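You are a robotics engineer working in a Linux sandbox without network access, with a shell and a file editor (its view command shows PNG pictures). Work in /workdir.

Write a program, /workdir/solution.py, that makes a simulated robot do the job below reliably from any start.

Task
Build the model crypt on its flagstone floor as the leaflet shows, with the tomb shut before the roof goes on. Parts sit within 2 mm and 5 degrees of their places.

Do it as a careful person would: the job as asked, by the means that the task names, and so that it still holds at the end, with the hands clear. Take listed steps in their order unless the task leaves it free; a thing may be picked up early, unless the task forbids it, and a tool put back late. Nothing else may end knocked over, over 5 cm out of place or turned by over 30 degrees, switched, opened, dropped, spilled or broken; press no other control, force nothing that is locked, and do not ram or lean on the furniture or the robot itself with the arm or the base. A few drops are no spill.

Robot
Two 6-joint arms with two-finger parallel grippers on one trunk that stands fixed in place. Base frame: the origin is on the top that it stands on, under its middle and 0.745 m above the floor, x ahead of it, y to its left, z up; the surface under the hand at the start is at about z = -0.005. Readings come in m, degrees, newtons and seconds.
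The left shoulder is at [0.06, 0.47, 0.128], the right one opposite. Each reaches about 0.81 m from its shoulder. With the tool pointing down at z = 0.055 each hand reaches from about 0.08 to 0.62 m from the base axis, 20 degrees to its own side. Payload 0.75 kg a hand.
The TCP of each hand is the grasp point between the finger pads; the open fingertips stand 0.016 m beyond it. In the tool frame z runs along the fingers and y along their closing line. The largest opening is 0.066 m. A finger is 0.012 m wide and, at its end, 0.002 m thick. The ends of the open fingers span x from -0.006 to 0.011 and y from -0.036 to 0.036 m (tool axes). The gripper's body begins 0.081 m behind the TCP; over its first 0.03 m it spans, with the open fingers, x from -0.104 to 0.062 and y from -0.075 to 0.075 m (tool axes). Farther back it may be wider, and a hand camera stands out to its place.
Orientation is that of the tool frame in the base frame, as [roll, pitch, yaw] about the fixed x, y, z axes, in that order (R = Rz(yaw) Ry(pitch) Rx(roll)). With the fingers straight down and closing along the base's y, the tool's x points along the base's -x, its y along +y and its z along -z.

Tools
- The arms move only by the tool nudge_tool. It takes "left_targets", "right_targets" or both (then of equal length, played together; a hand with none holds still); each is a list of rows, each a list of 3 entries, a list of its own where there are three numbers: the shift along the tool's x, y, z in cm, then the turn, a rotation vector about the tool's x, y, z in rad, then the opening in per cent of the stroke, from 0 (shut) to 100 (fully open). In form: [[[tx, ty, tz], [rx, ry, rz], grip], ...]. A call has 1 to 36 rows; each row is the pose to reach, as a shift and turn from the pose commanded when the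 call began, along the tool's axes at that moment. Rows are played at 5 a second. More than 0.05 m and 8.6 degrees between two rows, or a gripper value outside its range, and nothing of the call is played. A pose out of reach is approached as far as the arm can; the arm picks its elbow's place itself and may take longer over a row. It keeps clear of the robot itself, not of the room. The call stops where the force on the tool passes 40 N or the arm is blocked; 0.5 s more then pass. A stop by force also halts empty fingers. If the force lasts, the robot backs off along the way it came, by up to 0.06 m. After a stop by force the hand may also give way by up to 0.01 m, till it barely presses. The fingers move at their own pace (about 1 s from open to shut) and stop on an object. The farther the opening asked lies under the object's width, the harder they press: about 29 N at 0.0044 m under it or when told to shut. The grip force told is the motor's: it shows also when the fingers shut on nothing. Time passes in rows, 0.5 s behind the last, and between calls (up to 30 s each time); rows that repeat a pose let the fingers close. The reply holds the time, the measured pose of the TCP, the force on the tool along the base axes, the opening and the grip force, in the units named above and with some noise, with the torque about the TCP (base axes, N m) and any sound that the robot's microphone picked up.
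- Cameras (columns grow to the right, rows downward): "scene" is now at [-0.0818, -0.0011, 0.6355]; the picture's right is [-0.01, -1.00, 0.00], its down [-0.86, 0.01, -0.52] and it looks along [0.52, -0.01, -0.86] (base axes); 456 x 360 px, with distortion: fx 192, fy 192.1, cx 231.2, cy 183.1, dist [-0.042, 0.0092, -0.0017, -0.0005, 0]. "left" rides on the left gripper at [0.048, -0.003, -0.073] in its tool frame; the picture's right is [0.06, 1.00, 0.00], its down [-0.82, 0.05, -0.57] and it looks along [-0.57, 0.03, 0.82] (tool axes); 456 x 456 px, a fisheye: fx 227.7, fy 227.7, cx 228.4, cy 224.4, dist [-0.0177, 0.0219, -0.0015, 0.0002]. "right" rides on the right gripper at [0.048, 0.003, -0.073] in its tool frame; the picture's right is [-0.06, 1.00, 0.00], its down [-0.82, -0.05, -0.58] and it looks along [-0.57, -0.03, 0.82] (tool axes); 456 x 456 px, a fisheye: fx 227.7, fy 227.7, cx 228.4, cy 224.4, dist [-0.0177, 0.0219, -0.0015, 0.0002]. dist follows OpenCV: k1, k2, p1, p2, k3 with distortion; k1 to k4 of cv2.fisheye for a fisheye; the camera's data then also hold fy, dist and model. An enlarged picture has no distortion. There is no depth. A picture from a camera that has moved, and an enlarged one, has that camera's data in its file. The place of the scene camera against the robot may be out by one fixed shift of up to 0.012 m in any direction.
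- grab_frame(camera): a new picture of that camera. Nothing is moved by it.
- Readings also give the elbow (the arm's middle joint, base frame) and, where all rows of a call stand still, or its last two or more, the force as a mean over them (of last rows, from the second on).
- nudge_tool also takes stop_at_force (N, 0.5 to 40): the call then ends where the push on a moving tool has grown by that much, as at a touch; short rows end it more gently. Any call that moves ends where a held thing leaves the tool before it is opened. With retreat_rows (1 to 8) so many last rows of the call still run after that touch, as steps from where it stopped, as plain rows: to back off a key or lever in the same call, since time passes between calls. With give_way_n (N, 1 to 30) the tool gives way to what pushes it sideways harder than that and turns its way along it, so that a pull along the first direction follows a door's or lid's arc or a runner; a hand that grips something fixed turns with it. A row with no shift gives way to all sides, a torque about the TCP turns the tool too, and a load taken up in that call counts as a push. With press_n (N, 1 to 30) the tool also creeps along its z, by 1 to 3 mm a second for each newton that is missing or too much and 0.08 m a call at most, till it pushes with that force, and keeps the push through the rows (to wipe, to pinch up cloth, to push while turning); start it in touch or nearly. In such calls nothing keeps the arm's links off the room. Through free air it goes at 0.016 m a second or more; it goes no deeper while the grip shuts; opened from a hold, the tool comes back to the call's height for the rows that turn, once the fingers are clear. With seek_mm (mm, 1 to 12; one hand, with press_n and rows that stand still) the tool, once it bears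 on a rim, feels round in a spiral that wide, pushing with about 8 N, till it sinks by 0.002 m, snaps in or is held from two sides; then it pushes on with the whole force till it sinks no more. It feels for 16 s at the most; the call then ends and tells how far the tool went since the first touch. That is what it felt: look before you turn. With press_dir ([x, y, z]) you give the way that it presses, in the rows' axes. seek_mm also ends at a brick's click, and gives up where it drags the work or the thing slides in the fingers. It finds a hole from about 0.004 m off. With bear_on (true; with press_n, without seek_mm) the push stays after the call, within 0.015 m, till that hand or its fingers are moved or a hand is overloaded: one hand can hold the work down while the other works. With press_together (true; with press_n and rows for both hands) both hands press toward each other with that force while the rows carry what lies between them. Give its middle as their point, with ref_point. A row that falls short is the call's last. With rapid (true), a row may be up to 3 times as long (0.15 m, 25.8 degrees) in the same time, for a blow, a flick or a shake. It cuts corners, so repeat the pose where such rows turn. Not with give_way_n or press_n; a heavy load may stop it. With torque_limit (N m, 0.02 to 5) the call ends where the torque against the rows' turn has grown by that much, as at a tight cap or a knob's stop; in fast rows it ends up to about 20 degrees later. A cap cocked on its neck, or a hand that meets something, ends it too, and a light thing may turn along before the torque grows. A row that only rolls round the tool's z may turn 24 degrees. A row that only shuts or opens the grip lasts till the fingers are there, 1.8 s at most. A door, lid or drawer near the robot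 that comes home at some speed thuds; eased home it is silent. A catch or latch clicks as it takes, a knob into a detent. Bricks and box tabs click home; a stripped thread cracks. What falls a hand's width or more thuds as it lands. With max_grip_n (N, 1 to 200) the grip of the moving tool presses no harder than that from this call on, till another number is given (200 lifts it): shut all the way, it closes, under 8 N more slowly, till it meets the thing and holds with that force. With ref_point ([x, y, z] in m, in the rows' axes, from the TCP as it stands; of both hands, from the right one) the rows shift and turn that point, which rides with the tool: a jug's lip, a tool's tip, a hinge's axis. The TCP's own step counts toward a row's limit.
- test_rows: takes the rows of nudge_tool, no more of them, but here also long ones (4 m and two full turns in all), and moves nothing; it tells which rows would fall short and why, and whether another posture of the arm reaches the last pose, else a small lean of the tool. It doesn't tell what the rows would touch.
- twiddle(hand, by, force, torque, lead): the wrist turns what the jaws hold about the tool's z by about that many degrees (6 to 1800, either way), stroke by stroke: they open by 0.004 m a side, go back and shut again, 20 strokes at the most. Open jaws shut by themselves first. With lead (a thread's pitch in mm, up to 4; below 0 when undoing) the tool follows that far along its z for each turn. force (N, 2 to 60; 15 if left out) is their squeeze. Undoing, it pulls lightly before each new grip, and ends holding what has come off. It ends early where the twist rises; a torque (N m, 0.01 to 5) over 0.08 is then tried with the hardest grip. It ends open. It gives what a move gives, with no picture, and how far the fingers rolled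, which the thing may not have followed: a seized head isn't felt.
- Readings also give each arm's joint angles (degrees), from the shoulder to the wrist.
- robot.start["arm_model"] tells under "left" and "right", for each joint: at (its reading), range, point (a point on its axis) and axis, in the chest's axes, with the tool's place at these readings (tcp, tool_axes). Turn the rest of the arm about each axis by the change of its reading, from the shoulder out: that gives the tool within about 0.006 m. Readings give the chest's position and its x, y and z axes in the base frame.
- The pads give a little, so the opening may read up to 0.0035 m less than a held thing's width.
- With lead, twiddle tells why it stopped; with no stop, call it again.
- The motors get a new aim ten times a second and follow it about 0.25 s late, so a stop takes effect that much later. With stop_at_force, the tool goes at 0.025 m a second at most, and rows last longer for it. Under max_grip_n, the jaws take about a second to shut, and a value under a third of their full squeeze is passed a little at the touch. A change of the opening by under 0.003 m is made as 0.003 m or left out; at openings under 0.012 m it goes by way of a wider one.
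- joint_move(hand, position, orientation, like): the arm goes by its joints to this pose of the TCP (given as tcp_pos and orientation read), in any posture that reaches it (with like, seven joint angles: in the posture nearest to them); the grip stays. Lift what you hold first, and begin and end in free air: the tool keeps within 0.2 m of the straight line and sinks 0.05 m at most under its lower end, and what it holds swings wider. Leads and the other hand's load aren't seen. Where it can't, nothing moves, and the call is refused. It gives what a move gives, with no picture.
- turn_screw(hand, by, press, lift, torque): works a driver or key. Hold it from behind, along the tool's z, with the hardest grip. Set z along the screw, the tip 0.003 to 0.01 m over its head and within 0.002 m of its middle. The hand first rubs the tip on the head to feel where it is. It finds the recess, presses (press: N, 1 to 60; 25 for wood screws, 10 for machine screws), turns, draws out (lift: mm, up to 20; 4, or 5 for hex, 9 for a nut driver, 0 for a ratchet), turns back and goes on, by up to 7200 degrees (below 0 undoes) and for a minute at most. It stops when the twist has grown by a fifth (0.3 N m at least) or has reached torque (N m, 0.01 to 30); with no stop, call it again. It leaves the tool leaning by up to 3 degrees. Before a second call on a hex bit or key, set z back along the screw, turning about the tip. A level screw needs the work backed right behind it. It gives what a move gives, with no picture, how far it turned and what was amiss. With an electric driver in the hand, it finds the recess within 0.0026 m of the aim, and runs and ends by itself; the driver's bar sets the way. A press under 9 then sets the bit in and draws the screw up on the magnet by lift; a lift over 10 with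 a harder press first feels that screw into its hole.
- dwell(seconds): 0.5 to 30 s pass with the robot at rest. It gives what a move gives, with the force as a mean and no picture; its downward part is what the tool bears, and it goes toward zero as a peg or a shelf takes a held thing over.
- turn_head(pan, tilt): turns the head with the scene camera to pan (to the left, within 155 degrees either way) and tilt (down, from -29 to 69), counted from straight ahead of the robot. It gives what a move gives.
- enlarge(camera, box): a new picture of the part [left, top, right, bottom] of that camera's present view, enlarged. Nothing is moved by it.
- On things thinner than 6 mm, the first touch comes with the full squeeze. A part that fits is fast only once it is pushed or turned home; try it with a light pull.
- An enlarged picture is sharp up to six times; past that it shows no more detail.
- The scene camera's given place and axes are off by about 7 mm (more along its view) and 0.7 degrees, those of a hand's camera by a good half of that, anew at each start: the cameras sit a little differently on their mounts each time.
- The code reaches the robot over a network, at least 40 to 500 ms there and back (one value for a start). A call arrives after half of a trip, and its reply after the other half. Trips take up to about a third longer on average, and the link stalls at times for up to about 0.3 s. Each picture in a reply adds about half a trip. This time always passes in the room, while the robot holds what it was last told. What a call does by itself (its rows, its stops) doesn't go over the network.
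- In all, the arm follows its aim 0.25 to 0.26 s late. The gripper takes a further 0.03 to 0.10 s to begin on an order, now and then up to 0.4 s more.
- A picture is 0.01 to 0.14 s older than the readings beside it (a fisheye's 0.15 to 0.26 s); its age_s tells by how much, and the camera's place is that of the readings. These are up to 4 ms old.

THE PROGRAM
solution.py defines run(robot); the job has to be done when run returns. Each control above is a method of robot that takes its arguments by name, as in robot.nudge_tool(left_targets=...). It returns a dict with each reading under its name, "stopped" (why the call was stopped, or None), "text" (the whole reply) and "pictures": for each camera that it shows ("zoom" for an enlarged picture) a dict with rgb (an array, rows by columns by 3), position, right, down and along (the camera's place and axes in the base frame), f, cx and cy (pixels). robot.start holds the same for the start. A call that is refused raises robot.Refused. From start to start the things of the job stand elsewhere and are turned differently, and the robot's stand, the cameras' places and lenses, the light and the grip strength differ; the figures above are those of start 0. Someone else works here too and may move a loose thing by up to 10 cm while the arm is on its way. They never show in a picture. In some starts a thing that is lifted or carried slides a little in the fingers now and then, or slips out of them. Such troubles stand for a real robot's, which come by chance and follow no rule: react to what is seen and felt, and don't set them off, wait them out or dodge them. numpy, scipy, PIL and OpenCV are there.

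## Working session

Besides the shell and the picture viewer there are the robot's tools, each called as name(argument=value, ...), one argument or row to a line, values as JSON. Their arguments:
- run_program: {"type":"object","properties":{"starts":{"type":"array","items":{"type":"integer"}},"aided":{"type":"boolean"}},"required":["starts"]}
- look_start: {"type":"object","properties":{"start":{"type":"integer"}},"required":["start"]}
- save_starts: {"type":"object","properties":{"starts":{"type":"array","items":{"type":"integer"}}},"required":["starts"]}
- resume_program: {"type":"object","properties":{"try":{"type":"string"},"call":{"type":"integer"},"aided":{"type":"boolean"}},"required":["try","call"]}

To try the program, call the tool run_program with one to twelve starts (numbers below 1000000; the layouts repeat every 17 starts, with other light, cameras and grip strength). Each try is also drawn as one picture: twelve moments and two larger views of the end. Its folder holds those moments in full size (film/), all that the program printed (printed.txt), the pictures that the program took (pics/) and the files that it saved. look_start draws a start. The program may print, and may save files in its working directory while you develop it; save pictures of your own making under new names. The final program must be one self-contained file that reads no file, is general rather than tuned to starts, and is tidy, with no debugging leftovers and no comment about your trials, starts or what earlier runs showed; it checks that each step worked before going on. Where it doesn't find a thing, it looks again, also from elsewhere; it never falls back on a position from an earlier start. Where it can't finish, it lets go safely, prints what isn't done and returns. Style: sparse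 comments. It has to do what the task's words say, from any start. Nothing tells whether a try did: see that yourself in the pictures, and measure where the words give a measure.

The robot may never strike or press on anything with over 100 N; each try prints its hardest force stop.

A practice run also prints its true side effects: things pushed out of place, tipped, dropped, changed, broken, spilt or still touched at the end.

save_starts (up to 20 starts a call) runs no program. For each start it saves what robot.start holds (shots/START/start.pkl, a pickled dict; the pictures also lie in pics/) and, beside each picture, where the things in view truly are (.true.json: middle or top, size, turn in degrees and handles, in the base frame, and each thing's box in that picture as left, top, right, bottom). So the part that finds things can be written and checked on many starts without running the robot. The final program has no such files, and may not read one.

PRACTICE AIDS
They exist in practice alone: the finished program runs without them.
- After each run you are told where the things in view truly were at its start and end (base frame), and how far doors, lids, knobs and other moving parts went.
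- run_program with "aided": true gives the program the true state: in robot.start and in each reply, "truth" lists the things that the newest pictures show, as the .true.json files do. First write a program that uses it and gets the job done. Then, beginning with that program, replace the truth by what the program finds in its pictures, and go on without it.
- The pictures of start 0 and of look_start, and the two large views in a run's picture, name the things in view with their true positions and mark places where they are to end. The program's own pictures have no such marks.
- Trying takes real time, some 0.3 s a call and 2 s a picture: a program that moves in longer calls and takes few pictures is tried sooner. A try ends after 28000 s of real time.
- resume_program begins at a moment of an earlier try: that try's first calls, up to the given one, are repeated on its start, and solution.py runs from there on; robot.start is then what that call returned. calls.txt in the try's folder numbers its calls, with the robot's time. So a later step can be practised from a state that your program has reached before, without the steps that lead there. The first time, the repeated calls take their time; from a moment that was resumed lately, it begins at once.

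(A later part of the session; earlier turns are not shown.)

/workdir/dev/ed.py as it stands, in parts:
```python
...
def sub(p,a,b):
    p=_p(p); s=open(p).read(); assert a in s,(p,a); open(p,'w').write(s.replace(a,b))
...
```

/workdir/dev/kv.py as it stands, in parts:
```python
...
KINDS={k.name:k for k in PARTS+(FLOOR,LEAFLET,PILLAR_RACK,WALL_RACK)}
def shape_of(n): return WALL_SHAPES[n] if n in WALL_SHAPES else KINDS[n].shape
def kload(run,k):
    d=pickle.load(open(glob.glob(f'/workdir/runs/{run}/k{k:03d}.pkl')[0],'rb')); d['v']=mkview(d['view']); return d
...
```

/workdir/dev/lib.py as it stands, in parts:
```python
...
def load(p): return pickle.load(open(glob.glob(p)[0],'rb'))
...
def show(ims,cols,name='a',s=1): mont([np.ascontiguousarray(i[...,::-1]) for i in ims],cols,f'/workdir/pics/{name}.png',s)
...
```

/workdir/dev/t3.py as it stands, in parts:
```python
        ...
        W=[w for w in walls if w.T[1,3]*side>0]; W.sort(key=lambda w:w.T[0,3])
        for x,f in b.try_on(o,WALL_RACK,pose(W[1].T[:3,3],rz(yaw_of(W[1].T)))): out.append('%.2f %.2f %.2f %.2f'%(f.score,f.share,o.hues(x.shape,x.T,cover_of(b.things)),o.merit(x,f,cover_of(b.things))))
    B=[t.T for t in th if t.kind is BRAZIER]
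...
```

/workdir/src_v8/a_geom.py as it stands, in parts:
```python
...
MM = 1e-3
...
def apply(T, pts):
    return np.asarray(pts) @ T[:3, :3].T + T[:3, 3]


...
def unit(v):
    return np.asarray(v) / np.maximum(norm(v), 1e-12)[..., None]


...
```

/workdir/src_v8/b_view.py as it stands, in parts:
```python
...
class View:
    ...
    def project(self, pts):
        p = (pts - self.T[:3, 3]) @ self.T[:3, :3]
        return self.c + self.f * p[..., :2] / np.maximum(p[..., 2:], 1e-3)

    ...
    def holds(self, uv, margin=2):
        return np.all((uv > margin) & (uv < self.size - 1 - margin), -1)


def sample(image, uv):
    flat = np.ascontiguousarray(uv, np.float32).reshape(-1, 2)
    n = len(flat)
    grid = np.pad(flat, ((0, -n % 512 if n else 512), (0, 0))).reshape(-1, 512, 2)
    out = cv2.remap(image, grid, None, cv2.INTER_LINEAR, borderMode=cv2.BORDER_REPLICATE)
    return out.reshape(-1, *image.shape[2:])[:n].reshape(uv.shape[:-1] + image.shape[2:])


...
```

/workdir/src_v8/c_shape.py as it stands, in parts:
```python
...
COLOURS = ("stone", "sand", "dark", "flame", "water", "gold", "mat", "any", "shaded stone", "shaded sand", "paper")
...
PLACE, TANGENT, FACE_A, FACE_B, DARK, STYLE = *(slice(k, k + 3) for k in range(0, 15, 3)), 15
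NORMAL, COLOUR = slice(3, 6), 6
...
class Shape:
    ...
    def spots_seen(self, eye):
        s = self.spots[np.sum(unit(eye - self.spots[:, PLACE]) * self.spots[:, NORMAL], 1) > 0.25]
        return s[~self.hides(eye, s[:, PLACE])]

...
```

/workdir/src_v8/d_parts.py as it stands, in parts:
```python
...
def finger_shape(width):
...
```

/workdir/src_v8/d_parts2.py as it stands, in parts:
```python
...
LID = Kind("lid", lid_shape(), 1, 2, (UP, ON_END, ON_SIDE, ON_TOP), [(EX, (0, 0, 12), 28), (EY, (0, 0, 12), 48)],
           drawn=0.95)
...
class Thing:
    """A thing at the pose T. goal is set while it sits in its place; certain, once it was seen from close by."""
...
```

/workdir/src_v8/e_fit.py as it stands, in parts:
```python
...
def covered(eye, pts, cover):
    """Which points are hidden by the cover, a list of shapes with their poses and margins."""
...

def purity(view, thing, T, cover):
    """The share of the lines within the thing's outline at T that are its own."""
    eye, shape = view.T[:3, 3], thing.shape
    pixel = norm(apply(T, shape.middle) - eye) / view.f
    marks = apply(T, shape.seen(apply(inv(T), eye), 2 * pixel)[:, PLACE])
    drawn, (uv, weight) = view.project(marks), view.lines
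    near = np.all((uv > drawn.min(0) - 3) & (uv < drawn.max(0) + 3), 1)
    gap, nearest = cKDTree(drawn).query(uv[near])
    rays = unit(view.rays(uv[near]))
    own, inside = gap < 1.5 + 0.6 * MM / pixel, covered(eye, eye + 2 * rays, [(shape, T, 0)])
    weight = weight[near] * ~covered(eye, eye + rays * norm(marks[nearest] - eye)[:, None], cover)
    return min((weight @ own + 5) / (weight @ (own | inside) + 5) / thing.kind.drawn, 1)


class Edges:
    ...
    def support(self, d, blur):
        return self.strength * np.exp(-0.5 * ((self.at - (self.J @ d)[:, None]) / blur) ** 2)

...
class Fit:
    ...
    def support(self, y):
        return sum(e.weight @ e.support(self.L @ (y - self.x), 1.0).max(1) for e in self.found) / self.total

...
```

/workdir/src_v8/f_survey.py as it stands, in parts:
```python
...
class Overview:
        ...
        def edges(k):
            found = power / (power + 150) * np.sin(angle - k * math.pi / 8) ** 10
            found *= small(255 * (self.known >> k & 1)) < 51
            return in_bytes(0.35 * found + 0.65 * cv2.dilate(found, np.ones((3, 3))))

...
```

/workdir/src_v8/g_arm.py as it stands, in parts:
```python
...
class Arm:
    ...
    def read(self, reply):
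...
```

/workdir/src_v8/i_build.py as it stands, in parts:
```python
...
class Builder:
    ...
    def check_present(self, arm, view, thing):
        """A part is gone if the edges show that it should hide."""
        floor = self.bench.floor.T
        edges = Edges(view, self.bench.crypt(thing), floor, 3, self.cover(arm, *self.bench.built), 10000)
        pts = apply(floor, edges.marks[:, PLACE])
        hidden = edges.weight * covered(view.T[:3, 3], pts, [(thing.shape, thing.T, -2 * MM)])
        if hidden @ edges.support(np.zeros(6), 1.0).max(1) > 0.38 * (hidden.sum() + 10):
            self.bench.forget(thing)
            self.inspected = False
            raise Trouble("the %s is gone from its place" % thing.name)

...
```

```bash
cd /workdir && cat src/f_survey.py; cat dev/kv.py dev/lib.py
```

```text
# ---------------------------------------------------------------- finding things

TABLE, MAT, FLAGSTONES = -0.005, 0.004, 0.02  # heights


def between(x, low, high, soft=0.05):
    return np.clip(np.minimum(x - low, high - x) / (2 * soft) + 0.5, 0, 1)


def in_bytes(shares):
    return (255 * shares + 0.5).astype(np.uint8)


def in_bounds(p):
    """On the bench, and clear of the robot's mast and shoulders."""
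    x, y = p[..., 0], np.abs(p[..., 1])
    return (np.hypot(x, y) > 0.078) & (np.hypot(x - 0.06, y - 0.47) > 0.1) & (-0.03 < x) & (x < 0.68) & (y < 0.58)


def direction(along):
    return np.round(np.arctan2(along[..., 1], along[..., 0]) * 8 / math.pi).astype(int) % 8


class Overview:
    """A picture of the bench, with how well each pixel matches each colour."""

    def __init__(self, view, like=None, screens=()):
        """For a close picture, like gives the white balance, and screens are shapes and poses that hide the bench."""
        self.view, self.screens, self.levels, self.close = view, screens, {}, like is not None
        if self.close:
            grid = view.on_level(np.mgrid[0.1:0.9:0.02, 0.1:0.7:0.02].reshape(2, -1).T * view.size, 0)
            here, there = (sample(v.soft, v.project(grid)) + 1 for v in (view, like.view))
            self.white = like.white * np.median(here / there, 0)
        else:
            grid = np.mgrid[0.08:0.48:0.005, -0.33:0.33:0.005, 0:1].reshape(3, -1).T
            probe = sample(view.soft, view.project(grid)) + 1
            probe = probe[np.argsort(probe[:, 0] / probe[:, 2])]
            mat, wood = (np.median(part, 0) for part in np.array_split(probe, 4)[::3])
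            self.white = np.sqrt(mat * wood)
        self.colours = np.concatenate([self.likeness(strip) for strip in np.array_split(view.soft, 20)], 1)
        self.known = np.zeros(self.colours.shape[1:], np.uint8)

    def likeness(self, rgb):
        """How well each pixel matches each of the colours, from 0 to 255."""
        light = np.log(rgb / self.white + 0.1)
        warm, green = light[..., 0] - light[..., 2], light[..., 1] - (light[..., 0] + light[..., 2]) / 2
        plain, bright = between(green, -0.12, 0.2), light[..., 1]
        lit, dim = plain * between(bright, -0.3, 9, 0.1), plain * between(bright, -9, 0.3, 0.1)
        in_light = [between(warm, -0.15, 0.22) * lit, between(warm, 0.19, 0.9) * lit]
        in_shade = [between(warm, -0.2, 0.85) * dim, between(warm, 0.22, 1.1) * dim]
        if self.close:  # the hand's shadow may fall anywhere
            in_light = in_shade = np.maximum(in_light, in_shade)
        dark, flame = between(bright, -9, -0.35, 0.1) * between(warm, -0.36, 0.8), between(warm, 0.8, 9)
        water, gold, mat = between(warm, -9, -0.65), between(warm, 0.45, 9), between(warm, -0.7, -0.2) * plain
        paper = between(warm, -0.15, 0.22) * plain * between(bright, 0.3, 9)
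        return in_bytes(np.array([*in_light, dark, flame, water, gold, mat, np.full_like(warm, 0.8), *in_shade, paper]))

    def level(self, scale):
        """Edge strength in eight directions and the colour maps, at 1 / scale of the size."""
        def small(image):
            return cv2.resize(image, None, fx=1 / scale, fy=1 / scale, interpolation=cv2.INTER_AREA)

        def edges(k):
            found = power / (power + 150) * np.sin(angle - k * math.pi / 8) ** 10
            found *= small(255 * (self.known >> k & 1)) < 51
            return in_bytes(0.35 * found + 0.65 * cv2.dilate(found, np.ones((3, 3))))

        if scale not in self.levels:
            tensor = sum((cv2.Scharr(channel, -1, 1, 0) + 1j * cv2.Scharr(channel, -1, 0, 1)) ** 2
                         for channel in (small(self.view.soft[..., k]) / 32 for k in range(3)))
            power, angle = np.abs(tensor), np.angle(tensor) / 2
            self.levels[scale] = [*map(edges, range(8)), *map(small, self.colours)]
        return self.levels[scale]

    def hues(self, shape, T, cover=()):
        """How well the picture has the colours of the shape at T."""
        eye = self.view.T[:3, 3]
        spots = shape.spots_seen(apply(inv(T), eye))
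        spots = spots[~covered(eye, apply(T, spots[:, PLACE]), cover)]
        u, v = np.clip(self.view.project(apply(T, spots[:, PLACE])).round(), 0, self.view.size - 1).astype(int).T
        colour = shaded(spots[:, COLOUR], spots[:, NORMAL] @ T[:3, :3].T)
        weight = (1.5 + spots[:, NORMAL] @ T[2, :3]) / np.sqrt(np.bincount(colour, minlength=1))[colour]
        return weight @ self.colours[colour, v, u] / (255 * weight.sum() + 1e-9)

    def explain(self, thing, cover):
        """Notes the thing's edges, so that they don't count for another."""
        eye = self.view.T[:3, 3]
        marks = thing.shape.seen(apply(inv(thing.T), eye), MM)
        marks = marks[~covered(eye, apply(thing.T, marks[:, PLACE]), cover)]
        a, b = (self.view.project(apply(thing.T, marks[:, PLACE] + k * MM * marks[:, TANGENT])) for k in (0, 1))
        keep = self.view.holds(a, 3)
        (u, v), way = a[keep].round().astype(int).T, direction(b - a)[keep]
        for du, dv in itertools.product(range(-2, 3), repeat=2):
            self.known[v + dv, u + du] |= sum(1 << (way + k) % 8 for k in (-1, 0, 1)).astype(np.uint8)
        self.levels = {}

    def merit(self, thing, fit, cover):
        """The share of the thing's edges that shows and that nothing else explains, times its match in colour."""
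        e = fit.edges
        weight = e.weight * np.where(e.marks[:, STYLE] == FINE, 0.2, 1)
        shown = weight * ~covered(self.view.T[:3, 3], apply(thing.T, e.marks[:, PLACE]), cover)
        u, v = e.uv.round().astype(int).T
        fresh = 1 - (self.known[v, u] >> (direction(e.normal) + 4) % 8 & 1)
        share = fit.share * shown.sum() / weight.sum()
        found = shown @ (fit.hits * fresh) / (shown.sum() + 10)
        return found * self.hues(thing.shape, thing.T, cover) * min(1, 0.4 + share)

    def promising(self, shape, maps, free):
        """Patches of pixels that have the shape's main colour and edges of several directions, the best first."""
        colours = shaded(np.bincount(shape.spots[:, COLOUR].astype(int)).argmax(), UP)
        main = np.max([maps[8 + colour] for colour in colours], 0) * free / 255
        near = cv2.erode(free, np.ones((3, 3))) * cv2.dilate(main, np.ones((3, 3))) / 255
        fans = (cv2.blur(sum(near * maps[(k + i) % 8] for i in range(4)), (25, 25)) for k in range(8))
        worth = functools.reduce(np.minimum, fans) * (cv2.blur(main, (11, 11)) > 0.2) * (cv2.blur(main, (25, 25)) > 0.2)
        vu = np.argwhere(worth > 0.08)
        vu = vu[vu.sum(1) % 2 == 0]
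        cells = vu // 20 @ (1000, 1)
        return sorted((vu[cells == cell] for cell in np.unique(cells)), key=lambda patch: -worth[tuple(patch.T)].max())

    def matches(self, shape, turns, free, height):
        """The score, middle and orientation of the best matches in each promising patch."""
        view, eye, pad, sketches = self.view, self.view.T[:3, 3], 40, {}
        scale = 2 ** (round(2 * math.log2(max(shape.radius * view.f / eye[2] / 21, 1.4))) / 2)
        maps = self.level(scale)
        free = cv2.resize(free, maps[0].shape[::-1], interpolation=cv2.INTER_AREA)
        patches = self.promising(shape, maps, free)[:(150000 if self.close else 25000) // len(turns)]
        padded = np.zeros((len(maps), *np.add(free.shape, 2 * pad)), np.uint8)
        for layer, values in zip(padded, maps):
            layer[pad:-pad, pad:-pad] = values * free + 102 * (1 - free)
        for vu in patches:
            centres = view.on_level((vu[:, ::-1] + 0.5) * scale - 0.5, MAT + height)
            centre = centres.mean(0)
            key = tuple(np.round(4 * unit(eye - centre)))
            if key not in sketches:
                sketches[key] = np.array([shape.sketch(eye - centre, R) for R in turns], np.float32)
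            J = (view.project(centre + MM * np.eye(3)) - view.project(centre)) / (MM * scale)
            offset, along = sketches[key][..., PLACE] @ J, sketches[key][..., TANGENT] @ J
            colour = sketches[key][..., COLOUR].astype(int)
            index = np.where(colour < 0, direction(along), 8 + colour) * padded.strides[0]
            index += np.clip(np.round(offset), -pad, pad).astype(int) @ padded.strides[:0:-1]
            weights = np.stack([norm(along), colour >= 0], 1).astype(np.float32)
            weights /= 255 * weights.sum(2, keepdims=True)
            origins = (vu + pad) @ padded.strides[1:]
            score = np.concatenate([weights[k:k + 20] @ padded.take(index[k:k + 20, :, None] + origins)
                                    for k in range(0, len(turns), 20)]).prod(1)
            if self.close:  # edge-on, a part would match any pair of lines
                marks = offset * (colour < 0)[..., None]
                bulk = np.abs(np.linalg.det(marks.transpose(0, 2, 1) @ marks))
                score *= (bulk / bulk.max())[:, None] ** 0.2
            for k in np.argsort(-score.max(1))[:12]:
                yield score[k].max(), centres[score[k].argmax()], turns[k]

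    def guesses(self, shape, turns, free, count, height=0.012):
        """Unlike poses, each with one of the given orientations, at which the shape matches the free pixels."""
        kept = []
        for score, p, R in sorted(self.matches(shape, turns, free, height), key=lambda match: -match[0]):
            close = [Q for q, Q in kept if math.dist(p, q) < 0.4 * shape.radius]
            crowded = len(close) > 3 or sum(math.dist(p, q) < 2 * shape.radius for q, _ in kept) > 9
            if score > 0.2 and len(kept) < count and not crowded and all(np.sum(Q * R) < 2.75 for Q in close):
                kept.append((p, R))
        return [pose(p - R @ shape.middle, R) for p, R in kept]

    def blot(self, mask, shape, T):
        for corners in shape.corners:
            cv2.fillConvexPoly(mask, cv2.convexHull(self.view.project(apply(T, corners)).round().astype(int)), 0)


def orientations(kind, leaning):
    """The ways in which a thing rests on a level top, or all ways."""
    rests, step = list(kind.rests), 7.5 if kind.hollows else 10
    if leaning:
        rests += [rx(tilt * DEG) @ rz(roll * DEG) for tilt in range(15, 180, 15)
                  for roll in range(0, 360 // kind.fold, 30)]
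        step = 15
    return [R for rest in rests for R in kind.spun(rest, step)]


class Bench:
    """What lies where. The frame is the scene camera's, set level and to height by the crypt's floor.

    lost: things as they were last known. mistakes: things that were not where they were taken to be.
    failures: tool poses that did not work, each with a cost.
    """

    def __init__(self):
        self.things, self.mat, self.mat_half = [], np.eye(4), np.ones(2)
        self.lost, self.mistakes, self.failures = [], [], []

    @property
    def floor(self):
        return self.things[0]

    @property
    def built(self):
        return [t for t in self.things if t.goal or t is self.floor]

    @property
    def complete(self):
        return not any(map(self.missing, PARTS))

    def crypt(self, without=None):
        """The floor and what is built on it, as one shape."""
        shape = Shape()
        for thing in self.built:
            if thing is not without:
                shape.add(thing.shape, inv(self.floor.T) @ thing.T)
        return shape.done()

    def cover(self, *subjects):
        return [(t.shape, t.T, -1.5 * MM if t.kind.hollows else 0) for t in self.things if t not in subjects]

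    def locked(self, thing):
        return any(thing.goal in t.goal.locks for t in self.things if t.goal)

    def on_floor(self, thing):
        return np.all(np.abs(apply(inv(self.floor.T), thing.middle)) < (0.11, 0.07, 1))

    def forget(self, thing):
        self.things.remove(thing)
        self.lost = [t for t in self.lost[:2] if norm((t.middle - thing.middle)[:2]) > 0.04] + [thing]

    def mistaken(self, thing, within):
        """How often a thing of this kind was wrongly taken to lie about there."""
        return sum(t.kind is thing.kind and norm(t.middle - thing.middle) < within for t in self.mistakes)

    def of(self, kind):
        return [t for t in self.things if t.kind is kind]

    def ground(self, pts):
        on_mat = np.all(np.abs(apply(inv(self.mat), pts)[:, :2]) < self.mat_half, 1)
        z = np.where(on_mat, MAT, TABLE)
        for t in self.things:
            if t.kind.hollows:
                p, corners = apply(inv(t.T), pts)[:, :2], t.shape.corners[0]
                top = np.full(len(p), corners[:, 2].max())
                for hollow in np.array(t.kind.hollows) * MM:
                    top[np.all(np.abs(p - hollow[:2]) < hollow[2:4], 1)] = hollow[4]
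                z = np.where(np.all(np.abs(p) < corners.max(0)[:2] - MM, 1), t.T[2, 3] + top, z)
        return z

    def grounded(self, shape, T, eye):
        """T slid along the line of sight until the shape rests on what is below it."""
        ray = eye - apply(T, shape.middle)
        ray /= ray[2]
        marks = shape.marks(0.02)
        pts = apply(T, np.r_[shape.vertices, marks[marks[:, STYLE] != FINE, PLACE]])
        lifts = TABLE - pts[:, 2].min() + np.arange(0, 30) * MM
        pts = (pts + lifts[:, None, None] * ray).reshape(-1, 3)
        clear = (pts[:, 2] - self.ground(pts)).reshape(len(lifts), -1).min(1) > -0.5 * MM
        return shifted(T, ray * lifts[np.argmax(clear)])

    def gap(self, thing):
        """How far the thing is from the nearest other part."""
        corners, core = thing.shape.corners[0], thing.shape.corners[0].mean(0)
        pts = apply(thing.T, np.r_[thing.shape.marks(4 * MM)[:, PLACE], (corners + core) / 2, [core]])
        return min(t.shape.distance(apply(inv(t.T), pts)).min() for t in self.things if t.kind.holds or t is self.floor)

    def possible(self, thing, lift):
        """Whether a thing can lie that high over the ground, and among the others."""
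        return lift > -9 * MM and (lift < 9 * MM or self.gap(thing) < 6 * MM)

    def try_on(self, over, kind, T):
        """The thing as it fits the picture near T, and its twin. Only a close picture tells how far away it is."""
        eye, found = over.view.T[:3, 3], []
        tilt = 4 if kind.holds else 0.2
        size = 1.5 if kind is WALL_RACK else max(2.5, kind.shape.radius / MM / 20)
        depth = np.r_[0.008 * over.close * unit(eye - apply(T, kind.shape.middle)), 0, 0, 0]
        L = compact(np.c_[spread((size, size, 1), (tilt, tilt, 4)), depth])
        T = T if over.close else self.grounded(kind.shape, T, eye)
        for twin in kind.twins(T):
            fit = Fit(kind.shape, T @ twin, L, [(over.view, self.cover())])
            resting = self.grounded(kind.shape, fit.T, eye)
            T = fit.T if over.close else resting
            thing = Thing(kind, T)
            if fit.score < 0.2 + 0.15 * self.mistaken(thing, 0.012) or not in_bounds(thing.middle):
                break
            if not over.close or self.possible(thing, T[2, 3] - resting[2, 3]):
                found.append((thing, fit))
        return found

    def find_mat(self, over):
        mask = cv2.morphologyEx((over.colours[COLOURS.index("mat")] > 127).astype(np.uint8),
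                                cv2.MORPH_CLOSE, np.ones((5, 5)))
        mask = cv2.morphologyEx(mask, cv2.MORPH_OPEN, np.ones((15, 15)))
        _, labels, stats, _ = cv2.connectedComponentsWithStats(mask)
        areas = stats[1:, cv2.CC_STAT_AREA]
        uv = np.argwhere(np.isin(labels, 1 + np.flatnonzero(areas > 0.15 * areas.max())))[::3, ::-1]
        centre, size, angle = cv2.minAreaRect(over.view.on_level(uv, MAT)[:, :2].astype(np.float32))
        quarters = round(angle / 90)
        self.mat = pose((*centre, MAT), rz((angle - 90 * quarters) * DEG))
        self.mat_half = np.roll(size, quarters) / 2

    def find_leaflet(self, over):
        """It stands behind the mat."""
        x, y = np.mgrid[0.03:0.045:0.003, -0.6:0.6:0.002]
        uv = over.view.project(apply(self.mat, np.stack([x + self.mat_half[0], y, 0 * x + TABLE - MAT], -1)))
        paper = (sample(over.colours[COLOURS.index("paper")], uv) * over.view.holds(uv)).max(0)
        middle = y[0, np.convolve(paper, np.hanning(212) ** 0.1, "same").argmax()]
        self.things.append(Thing(LEAFLET, self.mat @ pose((self.mat_half[0] + 0.025, middle, TABLE - MAT))))

    def free_pixels(self, over):
        uv = np.indices(over.view.size[::-1] // 4)[::-1].transpose(1, 2, 0) * 4 + 1.5
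        free = cv2.resize(in_bounds(over.view.on_level(uv, MAT)).astype(np.float32), tuple(over.view.size))
        for t in self.things:
            if t.kind is LEAFLET or t.kind.holds and not over.close and not (t.kind is ROOF and t.goal):
                over.blot(free, t.shape, t.T)
        for shape, T in over.screens:
            over.blot(free, shape, T)
        return free

    def missing(self, kind):
        return kind.count - len(self.of(kind))

    def candidates(self, over, kinds, leaning):
        """The missing things of these kinds as they may lie in the picture, each with its fit."""
        def guesses(kind):
            if kind is WALL_RACK:
                return [over.view.stood(wall.T, MAT + 6 * MM) @ pose((0, y * MM, -6 * MM))
                        for wall in self.of(WALL) for _, y in RACK_SLOTS]
            turns, count = orientations(kind, leaning), 20 + 4 * self.missing(kind)
            return [T for height in ((0.014, 0.04, 0.07) if over.close else (0.012,))
                    for T in over.guesses(kind.shape, turns, free, count, height)]

        free = self.free_pixels(over)
        return [pair for kind in filter(self.missing, kinds) for T in guesses(kind)
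                for pair in self.try_on(over, kind, T)]

    def search(self, over, kinds, least, leaning=False):
        """Adds the things of these kinds that are missing and match the picture well enough."""
        found, new = self.candidates(over, kinds, leaning), None
        while found:
            for thing, fit in found:
                if new is None or norm(thing.middle - new.middle) < 1.6 * (thing.shape.radius + new.shape.radius):
                    thing.score = over.merit(thing, fit, self.cover())
            new, _ = found.pop(int(np.argmax([thing.score for thing, _ in found])))
            if new.score < least:
                break
            if self.missing(new.kind):
                over.explain(new, self.cover())
                self.things.append(new)

    def suspects(self, over):
        """The best matches of missing parts in a close picture."""
        self.account(over)
        found = self.candidates(over, PARTS, leaning=True)
        for thing, fit in found:
            thing.score = over.merit(thing, fit, self.cover()) * purity(over.view, thing, thing.T, self.cover())
        return sorted((thing for thing, _ in found), key=lambda t: -t.score)[:10]

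    def confirm(self, overs):
        """Adds the suspect that best matches close pictures from several sides, if it matches well enough."""
        self.follow(overs)
        cover = self.cover()
        suspects = [thing for over in overs for thing in self.suspects(over)]
        suspects += [Thing(t.kind, t.T) for t in self.lost if self.missing(t.kind)]
        for thing in suspects:
            thing.T = Fit(thing.shape, thing.T, spread(3, 5), [(over.view, cover) for over in overs]).T
            fits = [Fit(thing.shape, thing.T, spread(0.6, 0.5), [(over.view, cover)]) for over in overs]
            total = sum(f.share * f.score * purity(over.view, thing, f.T, cover) for f, over in zip(fits, overs))
            hues = np.median([over.hues(thing.shape, thing.T, cover) for over in overs])
            has_room = self.gap(thing) > -3 * MM
            thing.score = has_room * total / (0.25 + sum(f.share for f in fits)) * min(hues + 0.25, 1)
        for new in sorted(suspects, key=lambda t: t.score)[-1:]:
            note('confirm', new.name, new.score, new.middle / MM)  #dev
            if new.score > 0.36:
                new.certain = True
                self.things.append(new)
                self.name_walls(overs[0].view)
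        return suspects  #dev

    def name_walls(self, view):
        """Tells new walls apart by where their faces differ from stone."""
        names = [goal.name for goal in GOALS if goal.name in OPENINGS]
        walls, costs = [], []
        z, x = np.mgrid[13:44, -26:27]
        for wall in self.of(WALL):
            if wall.name in names:
                names.remove(wall.name)
                continue
            y = np.full(x.shape, 5 * np.sign(apply(inv(wall.T), view.T[:3, 3])[1]))
            face = np.log(sample(view.soft, view.project(apply(wall.T, np.stack([x, y, z], -1) * MM))) + 5)
            odd = norm(face - np.median(face[np.abs(x) > 20], 0)) > 0.55
            walls.append(wall)
            costs.append({name: np.mean(odd != ((np.abs(x) < hole[0]) & (z > hole[1]) if hole else False))
                          for name, hole in OPENINGS.items()})
        table = np.reshape([cost[name] for cost in costs for name in names], (len(walls), len(names)))
        for i, j in zip(*linear_sum_assignment(table)):
            walls[i].name, walls[i].shape = names[j], WALL_SHAPES[names[j]]

    def look_for_missing(self, over):
        self.account(over)
        self.search(over, [WALL, ROOF, PILLAR_RACK], 0.42)
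        self.search(over, [WALL_RACK], 0.42)
        for wall in self.of(WALL):
            if wall.name == WALL.name:
                wall.T = self.grounded(wall.shape, wall.T, over.view.T[:3, 3])
        for least, leaning in ((0.5, False), (0.42, False), (0.44, True), (0.38, False)):
            self.search(over, PARTS, least, leaning)
        self.name_walls(over.view)

    def find_floor(self, over, shape):
        view, fits = over.view, []
        free = np.ones(over.known.shape, np.float32) if self.things else self.free_pixels(over)
        for T in over.guesses(FLOOR.shape, orientations(FLOOR, False), free, 4):
            L = np.c_[spread(5, (0.6, 0.6, 3)), np.r_[0.012 * unit(view.T[:3, 3] - T[:3, 3]), 0, 0, 0]]
            fits += [Fit(shape, T @ pose(R=rz(turn * DEG)), L, [(view, ())]) for turn in (-3, 3, 177, 183)]
        if not fits or best(fits).score < 0.3:
            raise Trouble("the floor is not in sight")
        return Fit(shape, best(fits).T, spread(20, 2), [(view, ())], search=False)

    def move_floor(self, T):
        change = T @ inv(self.floor.T)
        for thing in self.built:
            thing.T = change @ thing.T

    def set_up(self, over):
        """Finds the floor, mat and leaflet, and returns the correction of the camera's pose."""
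        view, T = over.view, self.find_floor(over, FLOOR.shape).T
        level = view.stood(T, FLAGSTONES)
        view.T = level @ inv(T) @ view.T
        self.things.append(Thing(FLOOR, level))
        self.find_mat(over)
        self.find_leaflet(over)
        return level @ inv(T)

    def recheck(self, over):
        """Finds the floor afresh, and forgets the loose things that are gone from where they were."""
        view = over.view
        fit = Fit(self.crypt(), self.floor.T, spread((3, 3, 1), (0.3, 0.3, 2)), [(view, self.cover(*self.built))])
        note('recheck floor', fit.score, delta(self.floor.T, fit.T) / U)  #dev
        if fit.score < 0.55:
            with contextlib.suppress(Trouble):
                fit = best([fit, self.find_floor(over, self.crypt())])
        self.move_floor(view.stood(fit.T, FLAGSTONES))
        for thing in [t for t in self.things if t not in self.built and t.kind is not LEAFLET and t.middle[2] < 0.13]:
            cover = self.cover(thing)
            fit = Fit(thing.shape, thing.T, spread(2, 2), [(view, cover)])
            if thing in self.mistakes or fit.share > 0.35 and over.merit(Thing(thing.kind, fit.T), fit, cover) < 0.3:
                note('gone', thing.name, fit.score, fit.share)  #dev
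                self.forget(thing)

    def account(self, over):
        """Notes the edges of all known things."""
        for thing in (t for t in self.things if t.kind is not LEAFLET):
            L = spread(1.5 + over.close * (thing not in self.built), 1)
            fit = Fit(thing.shape, thing.T, L, [(over.view, self.cover(thing))])
            over.explain(Thing(thing.kind, fit.T), self.cover(thing))

    def follow(self, overs):
        """Measures the loose parts in close pictures afresh, since a falling part may have knocked them."""
        for thing in (t for t in self.things if t.kind.holds and not t.goal):
            sights = [(over.view, self.cover(thing)) for over in overs]
            fit = best([Fit(thing.shape, thing.T, spread(*doubt), sights) for doubt in ((2, 1), (2, 6), (4, 8))], 0.03)
            if fit.share > 0: note('follow', thing.name, fit.score, fit.share, delta(thing.T, fit.T) / U)  #dev
            if fit.score > 0.3 and fit.share > 0.4:
                thing.T = fit.T
from lib import *
KINDS={k.name:k for k in PARTS+(FLOOR,LEAFLET,PILLAR_RACK,WALL_RACK)}
def shape_of(n): return WALL_SHAPES[n] if n in WALL_SHAPES else KINDS[n].shape
def kload(run,k):
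    d=pickle.load(open(glob.glob(f'/workdir/runs/{run}/k{k:03d}.pkl')[0],'rb')); d['v']=mkview(d['view']); return d
def kdraw(d,s=2,lines=True):
    v=d['v']; items=[(shape_of(n),d['T'] if sub and d['T'] is not None else T) for n,T,sub,pl in d['things'] if n!='leaflet']
    cover=[(sh,T,-0.5*MM) for sh,T in items]
    if d['tool'] is not None: cover.append((finger_shape(d['width']),d['tool'],-.2*MM)); items.append(cover[-1][:2])
    return draw(v,items if lines else [],s,cover)
def subject(d): return [t for t in d['things'] if t[2]][0]
def kcover(d):
    return [(shape_of(n),T,-1.5*MM if n in KINDS and KINDS[n].hollows else 0) for n,T,sub,pl in d['things'] if not sub]+[(finger_shape(d['width']),d['tool'],.7*MM)]
def kcrop(d,size=480,T=None,shape=None):
    v=d['v']; sh=shape or shape_of(subject(d)[0]); T=d['T'] if T is None else T
    uv=v.project(apply(T,sh.vertices)); s=size/(np.ptp(uv,axis=0).max()+40)
    im=draw(v,[(sh,T)],s,[(a,b,-.3*MM) for a,b,c in kcover(d)],crop=size)
    return np.pad(im,((0,size-im.shape[0]),(0,size-im.shape[1]),(0,0)))
if __name__=='__main__':
    run=sys.argv[1]; s=float(sys.argv[2]); cols=int(sys.argv[3])
    show([kdraw(kload(run,abs(int(k))),s,int(k)>0) for k in sys.argv[4:]],cols)
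import os; os.environ["OMP_NUM_THREADS"]=os.environ["OPENBLAS_NUM_THREADS"]="1"
import glob,pickle,sys,time
for _f in sorted(glob.glob('/workdir/%s/*.py'%os.environ.get('SRC','src'))): exec(compile(open(_f).read(),_f,'exec'))
np.set_printoptions(linewidth=200,suppress=True,precision=2)
from mont import mont
def load(p): return pickle.load(open(glob.glob(p)[0],'rb'))
def save(rgb,name='a',s=1):
    if s!=1: rgb=cv2.resize(rgb,None,fx=s,fy=s,interpolation=cv2.INTER_CUBIC if s>1 else cv2.INTER_AREA)
    cv2.imwrite(f'/workdir/pics/{name}.png',rgb[...,::-1] if rgb.ndim==3 else rgb)
def draw(view,items,s=2,cover=(),img=None,crop=None,gain=1):
    im=cv2.resize(np.clip(view.rgb*float(gain),0,255).astype(np.uint8),None,fx=s,fy=s,interpolation=cv2.INTER_CUBIC) if img is None else img
    allp=[]
    for k,(sh,T) in enumerate(items):
        eye=view.T[:3,3]
        m=sh.seen(apply(inv(T),eye),2.5*norm(T[:3,3]-eye)/view.f); pts=apply(T,m[:,:3])
        for o,P,g in cover: pts=pts[~o.hides(apply(inv(P),eye),apply(inv(P),pts),g)]
        uv=(view.project(pts)+.5)*s-.5; allp.append(uv)
        for u,v in uv.round().astype(int):
            if 0<=u<im.shape[1] and 0<=v<im.shape[0]: im[v:v+2,u:u+2]=[(255,0,0),(0,255,0),(255,0,255),(255,255,0)][k%4]
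    if crop:
        p=np.concatenate(allp); c=((p.min(0)+p.max(0))/2-crop/2).astype(int); c=np.clip(c,0,np.maximum(np.array(im.shape[1::-1])-crop,0))
        im=im[c[1]:c[1]+crop,c[0]:c[0]+crop]
    return np.ascontiguousarray(im)
def show(ims,cols,name='a',s=1): mont([np.ascontiguousarray(i[...,::-1]) for i in ims],cols,f'/workdir/pics/{name}.png',s)
def rd(r,h): return pose(r[h+'_tcp_pos'],Rotation.from_euler('xyz',r[h+'_orientation'],degrees=True).as_matrix())
def bundle(build,par,free,obs,iters=(3,2,1.5,1,1,.8),prior=1.5):
    """obs: list of [T,L,sights]; estimates par[free]."""
    import copy
    p0=dict(par)
    for blur in iters:
        sh=build(**par); alts=[build(**dict(par,**{k:par[k]+0.01})) for k in free]
        E0=np.array(sh.edges); H=np.eye(len(free))/prior**2; b=np.array([p0[k]-par[k] for k in free])/prior**2; back=[]
        for o in obs:
            T,L,sights=o; A=0; B=0
            for v,cover in sights:
                e=Edges(v,sh,T,int(3*blur+2),cover,3000)
                if e.n<8: continue
                P=e.marks[:,:3]; d=E0[:,3:6]-E0[:,:3]; t=np.clip(np.einsum('nek,ek->ne',P[:,None]-E0[:,:3],d)/np.sum(d*d,1),0,1)
                i=norm(E0[:,:3]+t[...,None]*d-P[:,None]).argmin(1); t=t[np.arange(e.n),i][:,None]
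                Jp=np.array([np.sum((((np.array(a.edges)-E0)[i,:3]*(1-t)+(np.array(a.edges)-E0)[i,3:6]*t)@T[:3,:3].T)*e.J[:,:3],1)/0.01 for a in alts]).T
                e.J=np.c_[e.J@L,Jp]; h,g=e.equations(np.zeros(e.J.shape[1]),blur); A=A+h/(2*blur)**2; B=B+g/(2*blur)**2
            n=L.shape[1]; K=np.linalg.inv(A[:n,:n]+np.eye(n))
            H+=A[n:,n:]-A[n:,:n]@K@A[:n,n:]; b+=B[n:]-A[n:,:n]@K@B[:n]; back.append((K,A[:n,n:],B[:n]))
        dp=np.linalg.solve(H,b)
        for k,d in zip(free,dp): par[k]+=d
        for o,(K,C,B) in zip(obs,back): o[0]=moved(o[0],o[1]@K@(B-C@dp))
    sd=np.sqrt(np.diag(np.linalg.inv(H)))
    print(' '.join('%s=%.2f(%.2f)'%(k,par[k],s) for k,s in zip(free,sd)))
    return build(**par)
def mkview(d):
    v=View(dict(rgb=d['rgb'],f=d['f'],cx=d['c'][0],cy=d['c'][1],position=d['T'][:3,3],right=d['T'][:3,0],down=d['T'][:3,1],along=d['T'][:3,2])); v.q=d.get('q'); return v
U=np.r_[[MM]*3,[DEG]*3]
```

```bash
cd /workdir/dev && cat > t40.py <<'EOF'
from kv import *
from multiprocessing import Pool
def gleam(view, T, cover):
    eye = view.T[:3, 3]
    spots = LID.shape.spots_seen(apply(inv(T), eye))
    pts = apply(T, spots[:, PLACE])
    ok = (spots[:, NORMAL][:, 2] > 0.9) & ~covered(eye, pts, cover) & view.holds(view.project(pts))
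    light = np.log(sample(view.soft, view.project(pts[ok])) + 5)
    warm, gold = light[:, 0] - light[:, 2], spots[ok, COLOUR] > 0
    if min(gold.sum(), (~gold).sum()) < 1: return gold.sum(), (~gold).sum(), np.nan
    return gold.sum(), (~gold).sum(), np.median(warm[gold]) - np.median(warm[~gold])
def one(run):
    out=[]
    txt=open(run+'/printed.txt').read()
    import re
    for l in txt.splitlines():
        if ' INSPECT' in l or 'identify lid' in l:
            k=int(l.split()[-1][1:])
            try: d=kload(os.path.basename(run),k)
            except Exception: continue
            lid=[t for t in d['things'] if t[0]=='lid']
            if not lid: continue
            T=d['T'] if d['tag']=='identify' else lid[0][1]
            cover=[(shape_of(n),X,-1.5*MM if n in KINDS and KINDS[n].hollows else 0) for n,X,sub,pl in d['things'] if n!='lid']+[(finger_shape(d['width']),d['tool'],.7*MM)]
            out.append((os.path.basename(run),k,d['tag'],*gleam(d['v'],T,cover)))
    return out
runs=[r for r in sorted(glob.glob('/workdir/runs/0[234]*')) if glob.glob(r+'/k001.pkl')]
with Pool(4) as p: res=sum(p.map(one,runs),[])
for tag in ('identify','inspect'):
    r=sorted([x for x in res if x[2]==tag and np.isfinite(x[5])],key=lambda x:x[5])
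    print(tag,len(r),np.percentile([x[5] for x in r],[25,50,75]))
    for x in r[:22]: print('  ',x[0],x[1],x[3],x[4],'%.2f'%x[5])
    print('   counts',sorted((x[3],x[4]) for x in r)[:12])
pickle.dump(res,open('t40.pkl','wb'))
EOF
timeout 550 python3 t40.py 2>&1 | sed 's/np.int64//g'
```

```text
identify 58 [0.67 0.74 0.81]
   039_start133 19 15 56 -0.01
   027_start123 144 15 56 0.01
   042_start145 14 15 56 0.58
   039_start133 27 15 56 0.60
   039_start133 22 15 56 0.60
   042_start147 14 15 56 0.62
   038_start124 20 15 56 0.62
   025_start113 14 15 56 0.63
   027_start130 19 15 56 0.63
   025_start111 14 15 56 0.65
   027_start128 17 15 56 0.65
   036_start134 17 15 56 0.66
   036_start132 25 15 56 0.66
   027_start119 17 15 56 0.66
   038_start125 23 15 56 0.67
   042_start146 14 15 56 0.67
   023_start108 16 15 56 0.67
   042_start151 20 15 56 0.68
   041_start136 14 15 56 0.68
   041_start135 14 15 56 0.69
   037_start124 14 15 56 0.69
   038_start125 26 15 56 0.69
   counts [((15), (56)), ((15), (56)), ((15), (56)), ((15), (56)), ((15), (56)), ((15), (56)), ((15), (56)), ((15), (56)), ((15), (56)), ((15), (56)), ((15), (56)), ((15), (56))]
inspect 101 [0.54 0.61 0.7 ]
   027_start123 143 15 56 -0.01
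   027_start123 142 15 56 0.04
   027_start123 141 15 56 0.12
   036_start132 8 15 56 0.15
   036_start134 4 15 38 0.17
   044_start145 120 15 56 0.46
   039_start127 150 15 56 0.46
   036_start120 127 15 56 0.46
   020_start112 77 15 56 0.48
   025_start107 128 15 56 0.50
   044_start145 43 15 56 0.50
   042_start144 132 15 56 0.50
   042_start144 138 15 56 0.51
   023_start107 140 15 56 0.51
   034_start128 63 15 56 0.51
   042_start147 63 15 56 0.51
   025_start110 183 15 56 0.52
   038_start125 184 15 56 0.52
   025_start110 173 15 56 0.52
   042_start165 153 15 56 0.52
   025_start111 132 15 56 0.53
   025_start113 136 15 56 0.53
   counts [((15), (36)), ((15), (36)), ((15), (38)), ((15), (56)), ((15), (56)), ((15), (56)), ((15), (56)), ((15), (56)), ((15), (56)), ((15), (56)), ((15), (56)), ((15), (56))]
```

```bash
cd /workdir/dev && grep -n "INSPECT" ../runs/036_start132/printed.txt ../runs/036_start134/printed.txt | cut -c1-200; grep -n " k19$" ../runs/039_start133/printed.txt | cut -c1-200; python3 - <<'EOF'
from kv import *
ims=[]
for run,k in (('039_start133',19),('027_start123',144),('027_start123',141),('036_start132',8),('044_start145',120),('039_start127',150)):
    d=kload(run,k); ims.append(cv2.resize(d['v'].rgb,(400,400)))
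show(ims,3)
EOF
grep -rn "seated lid" ../runs/042_start145/printed.txt ../runs/044_start145/printed.txt | cut -c1-160
```

```text
../runs/036_start132/printed.txt:29:200 INSPECT [] k8
../runs/036_start132/printed.txt:107:382 INSPECT [] k33
../runs/036_start132/printed.txt:253:626 INSPECT [] k83
../runs/036_start132/printed.txt:377:871 INSPECT [] k122
../runs/036_start132/printed.txt:557:1146 INSPECT [] k171
../runs/036_start132/printed.txt:688:1316 INSPECT [] k210
../runs/036_start134/printed.txt:24:167 INSPECT [] k4
../runs/036_start134/printed.txt:75:354 INSPECT [] k23
../runs/036_start134/printed.txt:209:679 INSPECT [] k67
../runs/036_start134/printed.txt:522:1214 INSPECT [] k158
../runs/036_start134/printed.txt:548:1255 INSPECT ['plain wall'] k161
../runs/036_start134/printed.txt:551:1260 INSPECT ['plain wall'] k162
../runs/036_start134/printed.txt:554:1271 INSPECT [] k163
../runs/036_start134/printed.txt:579:1318 INSPECT [] k166
../runs/036_start134/printed.txt:726:1583 INSPECT [] k213
../runs/036_start134/printed.txt:771:1631 INSPECT ['barred wall', 'pillar'] k222
../runs/036_start134/printed.txt:775:1636 INSPECT ['pillar'] k223
../runs/036_start134/printed.txt:778:1646 INSPECT [] k224
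68:267 identify lid 0.04 0.08 1.00 [11.7 -2.0 5.6 -0.4 0.7 -6.1] k19
../runs/042_start145/printed.txt:62:207   seated lid 0.61 0.61 1.00 [0.9 0.1 0.4] -0.29
../runs/042_start145/printed.txt:393:740   seated lid 0.33 0.33 1.00 [0.3 0.0 0.2] -0.03
../runs/044_start145/printed.txt:16:764   seated lid 0.24 0.34 1.00 [3.8 1.7 6.5] -0.92
../runs/044_start145/printed.txt:169:1551   seated lid 0.56 0.56 1.00 [0.7 0.3 0.4] 0.01
../runs/044_start145/printed.txt:379:1827   seated lid 0.56 0.56 1.00 [0.8 0.4 0.9] 0.37
../runs/044_start145/printed.txt:502:2000   seated lid 0.00 0.00 0.00 [0.0 0.0 0.0] 0.00
```

View /workdir/pics/a.png

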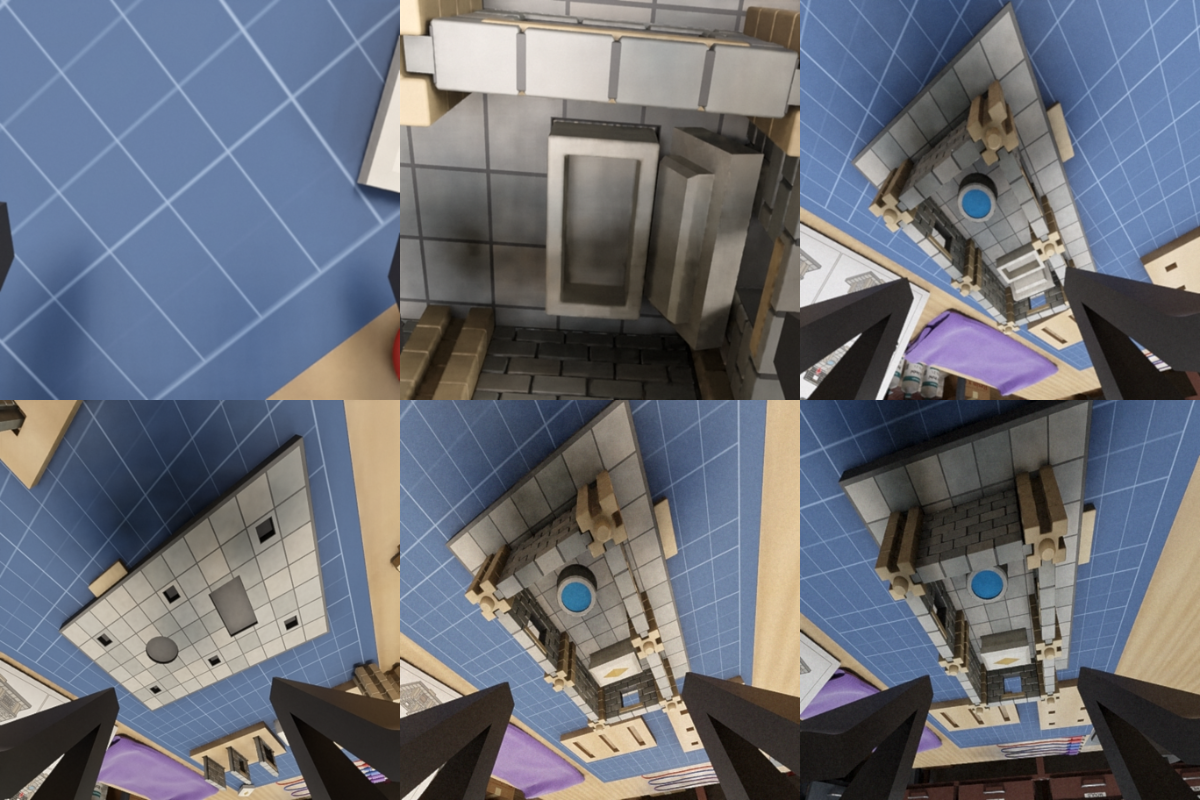

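```bash
cd /workdir/dev && cat ed.py && python3 - <<'EOF'
from ed import *
sub('e_','''def purity(view, thing, T, cover):
    """The share of the lines within the thing's outline at T that are its own."""
''','''def lacks_gold(view, thing, T, cover):
    """Whether the thing is the lid, and its gold lozenge should show at T but does not."""
    eye = view.T[:3, 3]
    if thing.kind is not LID or unit(eye - T[:3, 3]) @ T[:3, 2] < 0.55:
        return False
    spots = LID.shape.spots[LID.shape.spots[:, 2] > LID.shape.high[2] - 0.1 * MM]
    pts = apply(T, spots[:, PLACE])
    shown = view.holds(view.project(pts)) & ~covered(eye, pts, cover)
    warm = np.log(sample(view.soft, view.project(pts)) + 5) @ (1, 0, -1)
    gold, stone = (warm[shown & (spots[:, COLOUR] == COLOURS.index(name))] for name in ("gold", "stone"))
    return min(len(gold), len(stone)) > 10 and np.median(gold) < np.median(stone) + 0.22


def purity(view, thing, T, cover):
    """The share of the lines within the thing's outline at T that are its own, halved for a lid without its gold."""
''')
sub('e_','''    return min((weight @ own + 5) / (weight @ (own | inside) + 5) / thing.kind.drawn, 1)
''','''    share = (weight @ own + 5) / (weight @ (own | inside) + 5)
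    return min(share / thing.kind.drawn, 1) / (1 + lacks_gold(view, thing, T, cover))
''')
sub('i_','''        """A part is gone if the edges show that it should hide."""
''','''        """A part is gone if the edges show that it should hide, and the lid also if its gold does not show."""
''')
sub('i_','''        if hidden @ edges.support(np.zeros(6), 1.0).max(1) > 0.38 * (hidden.sum() + 10):
''','''        bare = hidden @ edges.support(np.zeros(6), 1.0).max(1) > 0.38 * (hidden.sum() + 10)
        if bare or lacks_gold(view, thing, thing.T, self.cover(arm, thing)):
''')
EOF
cat > t41.py <<'EOF'
from kv import *
from multiprocessing import Pool
def val(view,T,cover):
    eye = view.T[:3, 3]
    spots = LID.shape.spots[LID.shape.spots[:, 2] > LID.shape.high[2] - 0.1 * MM]
    pts = apply(T, spots[:, PLACE])
    shown = view.holds(view.project(pts)) & ~covered(eye, pts, cover)
    warm = np.log(sample(view.soft, view.project(pts)) + 5) @ (1, 0, -1)
    gold, stone = (warm[shown & (spots[:, COLOUR] == COLOURS.index(name))] for name in ("gold", "stone"))
    return len(gold),len(stone),(np.median(gold)-np.median(stone) if min(len(gold),len(stone)) else np.nan),unit(eye - T[:3, 3]) @ T[:3, 2]
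def one(x):
    d=kload(x[0],x[1]); lid=[t for t in d['things'] if t[0]=='lid'][0]
    T=d['T'] if d['tag']=='identify' else lid[1]
    cover=[(shape_of(n),X,-1.5*MM if n in KINDS and KINDS[n].hollows else 0) for n,X,sub,pl in d['things'] if n!='lid']+[(finger_shape(d['width']),d['tool'],.7*MM)]
    roof=[t[3] for t in d['things'] if t[0]=='roof']
    return x[:3]+(lid[3],any(roof),bool(lacks_gold(d['v'],Thing(LID,T),T,cover)))+val(d['v'],T,cover)
with Pool(4) as p: res=p.map(one,pickle.load(open('t40.pkl','rb')))
for tag in ('identify','inspect'):
    r=[x for x in res if x[2]==tag and not x[4] and (tag=='identify' or x[3])]
    print(tag,len(r),'unseen:',[x for x in r if min(x[6:8])<=10 or x[9]<.55])
    for x in sorted(r,key=lambda x:x[8])[:7]: print('  ',x[:8],'%.2f %.2f'%x[8:])
print([x for x in res if x[4] and (x[5] or x[6])])
EOF
timeout 500 python3 t41.py | sed 's/np.float64//g'
```

```text
import glob
def _p(p): return glob.glob('/workdir/src/'+p+'*.py')[0] if '/' not in p and '.' not in p else p
def sub(p,a,b):
    p=_p(p); s=open(p).read(); assert a in s,(p,a); open(p,'w').write(s.replace(a,b))
def span(p,a,z,b):
    p=_p(p); s=open(p).read(); i=s.index(a); j=s.index(z,i) if z else len(s); open(p,'w').write(s[:i]+b+s[j:])
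identify 82 unseen: [('027_start128', 21, 'identify', False, False, False, 15, 56, (-0.013385295867919922), (-0.03591988069056152)), ('027_start128', 22, 'identify', False, False, False, 15, 56, (0.04233360290527344), (0.004842634612827745)), ('027_start128', 25, 'identify', False, False, False, 15, 52, (0.7416877746582031), (-0.7838162908591582)), ('027_start128', 26, 'identify', False, False, False, 14, 32, (0.004308938980102539), (0.1789969936347331)), ('027_start128', 27, 'identify', False, False, False, 15, 56, (0.00505375862121582), (-0.4357250662608773)), ('027_start128', 28, 'identify', False, False, False, 15, 56, (0.0037467479705810547), (-0.35822043373300966)), ('027_start128', 29, 'identify', False, False, False, 0, 0, nan, (0.028404686569685717)), ('034_start128', 52, 'identify', False, False, False, 15, 40, (-0.026984691619873047), (-0.9962245818288611)), ('034_start128', 54, 'identify', False, False, False, 15, 56, (-0.010561704635620117), (-0.954971863362804)), ('034_start128', 55, 'identify', False, False, False, 15, 56, (-0.007787466049194336), (-0.9697384274803277)), ('035_start123', 38, 'identify', False, False, False, 12, 37, (0.018184661865234375), (-0.8617807786701421)), ('035_start123', 40, 'identify', False, False, False, 15, 56, (-0.012321949005126953), (-0.9706162767455287)), ('035_start123', 41, 'identify', False, False, False, 15, 56, (0.0643460750579834), (-0.4538066326071849)), ('035_start123', 43, 'identify', False, False, False, 15, 56, (0.6828277111053467), (0.2763219048792383)), ('036_start134', 24, 'identify', False, False, False, 15, 56, (-0.009273052215576172), (-0.36973755898297445)), ('038_start122', 50, 'identify', False, False, False, 15, 56, (-0.002218008041381836), (-0.9577951350417233)), ('038_start122', 51, 'identify', False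, False, False, 15, 56, (-0.0005085468292236328), (-0.9990576563186624)), ('038_start124', 27, 'identify', False, False, False, 8, 28, (0.0058209896087646484), (-0.8329527322514074)), ('038_start124', 29, 'identify', False, False, False, 15, 56, (0.18294167518615723), (-0.463513455040296)), ('038_start124', 30, 'identify', False, False, False, 15, 56, (-0.0020589828491210938), (-0.9811368400849299)), ('038_start124', 32, 'identify', False, False, False, 15, 56, (0.9268887042999268), (0.3602674103283522)), ('039_start133', 25, 'identify', False, False, False, 15, 56, (0.4670987129211426), (0.1702468723936724)), ('044_start145', 50, 'identify', False, False, False, 15, 56, (-0.0054683685302734375), (0.036015752244234124)), ('044_start145', 52, 'identify', False, False, False, 15, 56, (0.7911219596862793), (0.26293119298400924))]
   ('034_start128', 52, 'identify', False, False, False, 15, 40) -0.03 -1.00
   ('027_start128', 21, 'identify', False, False, False, 15, 56) -0.01 -0.04
   ('035_start123', 40, 'identify', False, False, False, 15, 56) -0.01 -0.97
   ('034_start128', 54, 'identify', False, False, False, 15, 56) -0.01 -0.95
   ('036_start134', 24, 'identify', False, False, False, 15, 56) -0.01 -0.37
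   ('034_start128', 55, 'identify', False, False, False, 15, 56) -0.01 -0.97
   ('039_start133', 19, 'identify', False, False, True, 15, 56) -0.01 0.99
inspect 98 unseen: [('036_start120', 81, 'inspect', True, False, False, 0, 10, nan, (0.7737872415335553)), ('036_start120', 100, 'inspect', True, False, False, 0, 0, nan, (0.7894974995656264))]
   ('027_start123', 143, 'inspect', True, False, True, 15, 56) -0.01 0.88
   ('027_start123', 142, 'inspect', True, False, True, 15, 56) 0.04 0.63
   ('027_start123', 141, 'inspect', True, False, True, 15, 56) 0.12 0.76
   ('036_start120', 127, 'inspect', True, False, False, 15, 56) 0.46 0.69
   ('020_start112', 77, 'inspect', True, False, False, 15, 56) 0.48 0.66
   ('025_start107', 128, 'inspect', True, False, False, 15, 56) 0.50 0.77
   ('023_start107', 140, 'inspect', True, False, False, 15, 56) 0.51 0.77
[]
```

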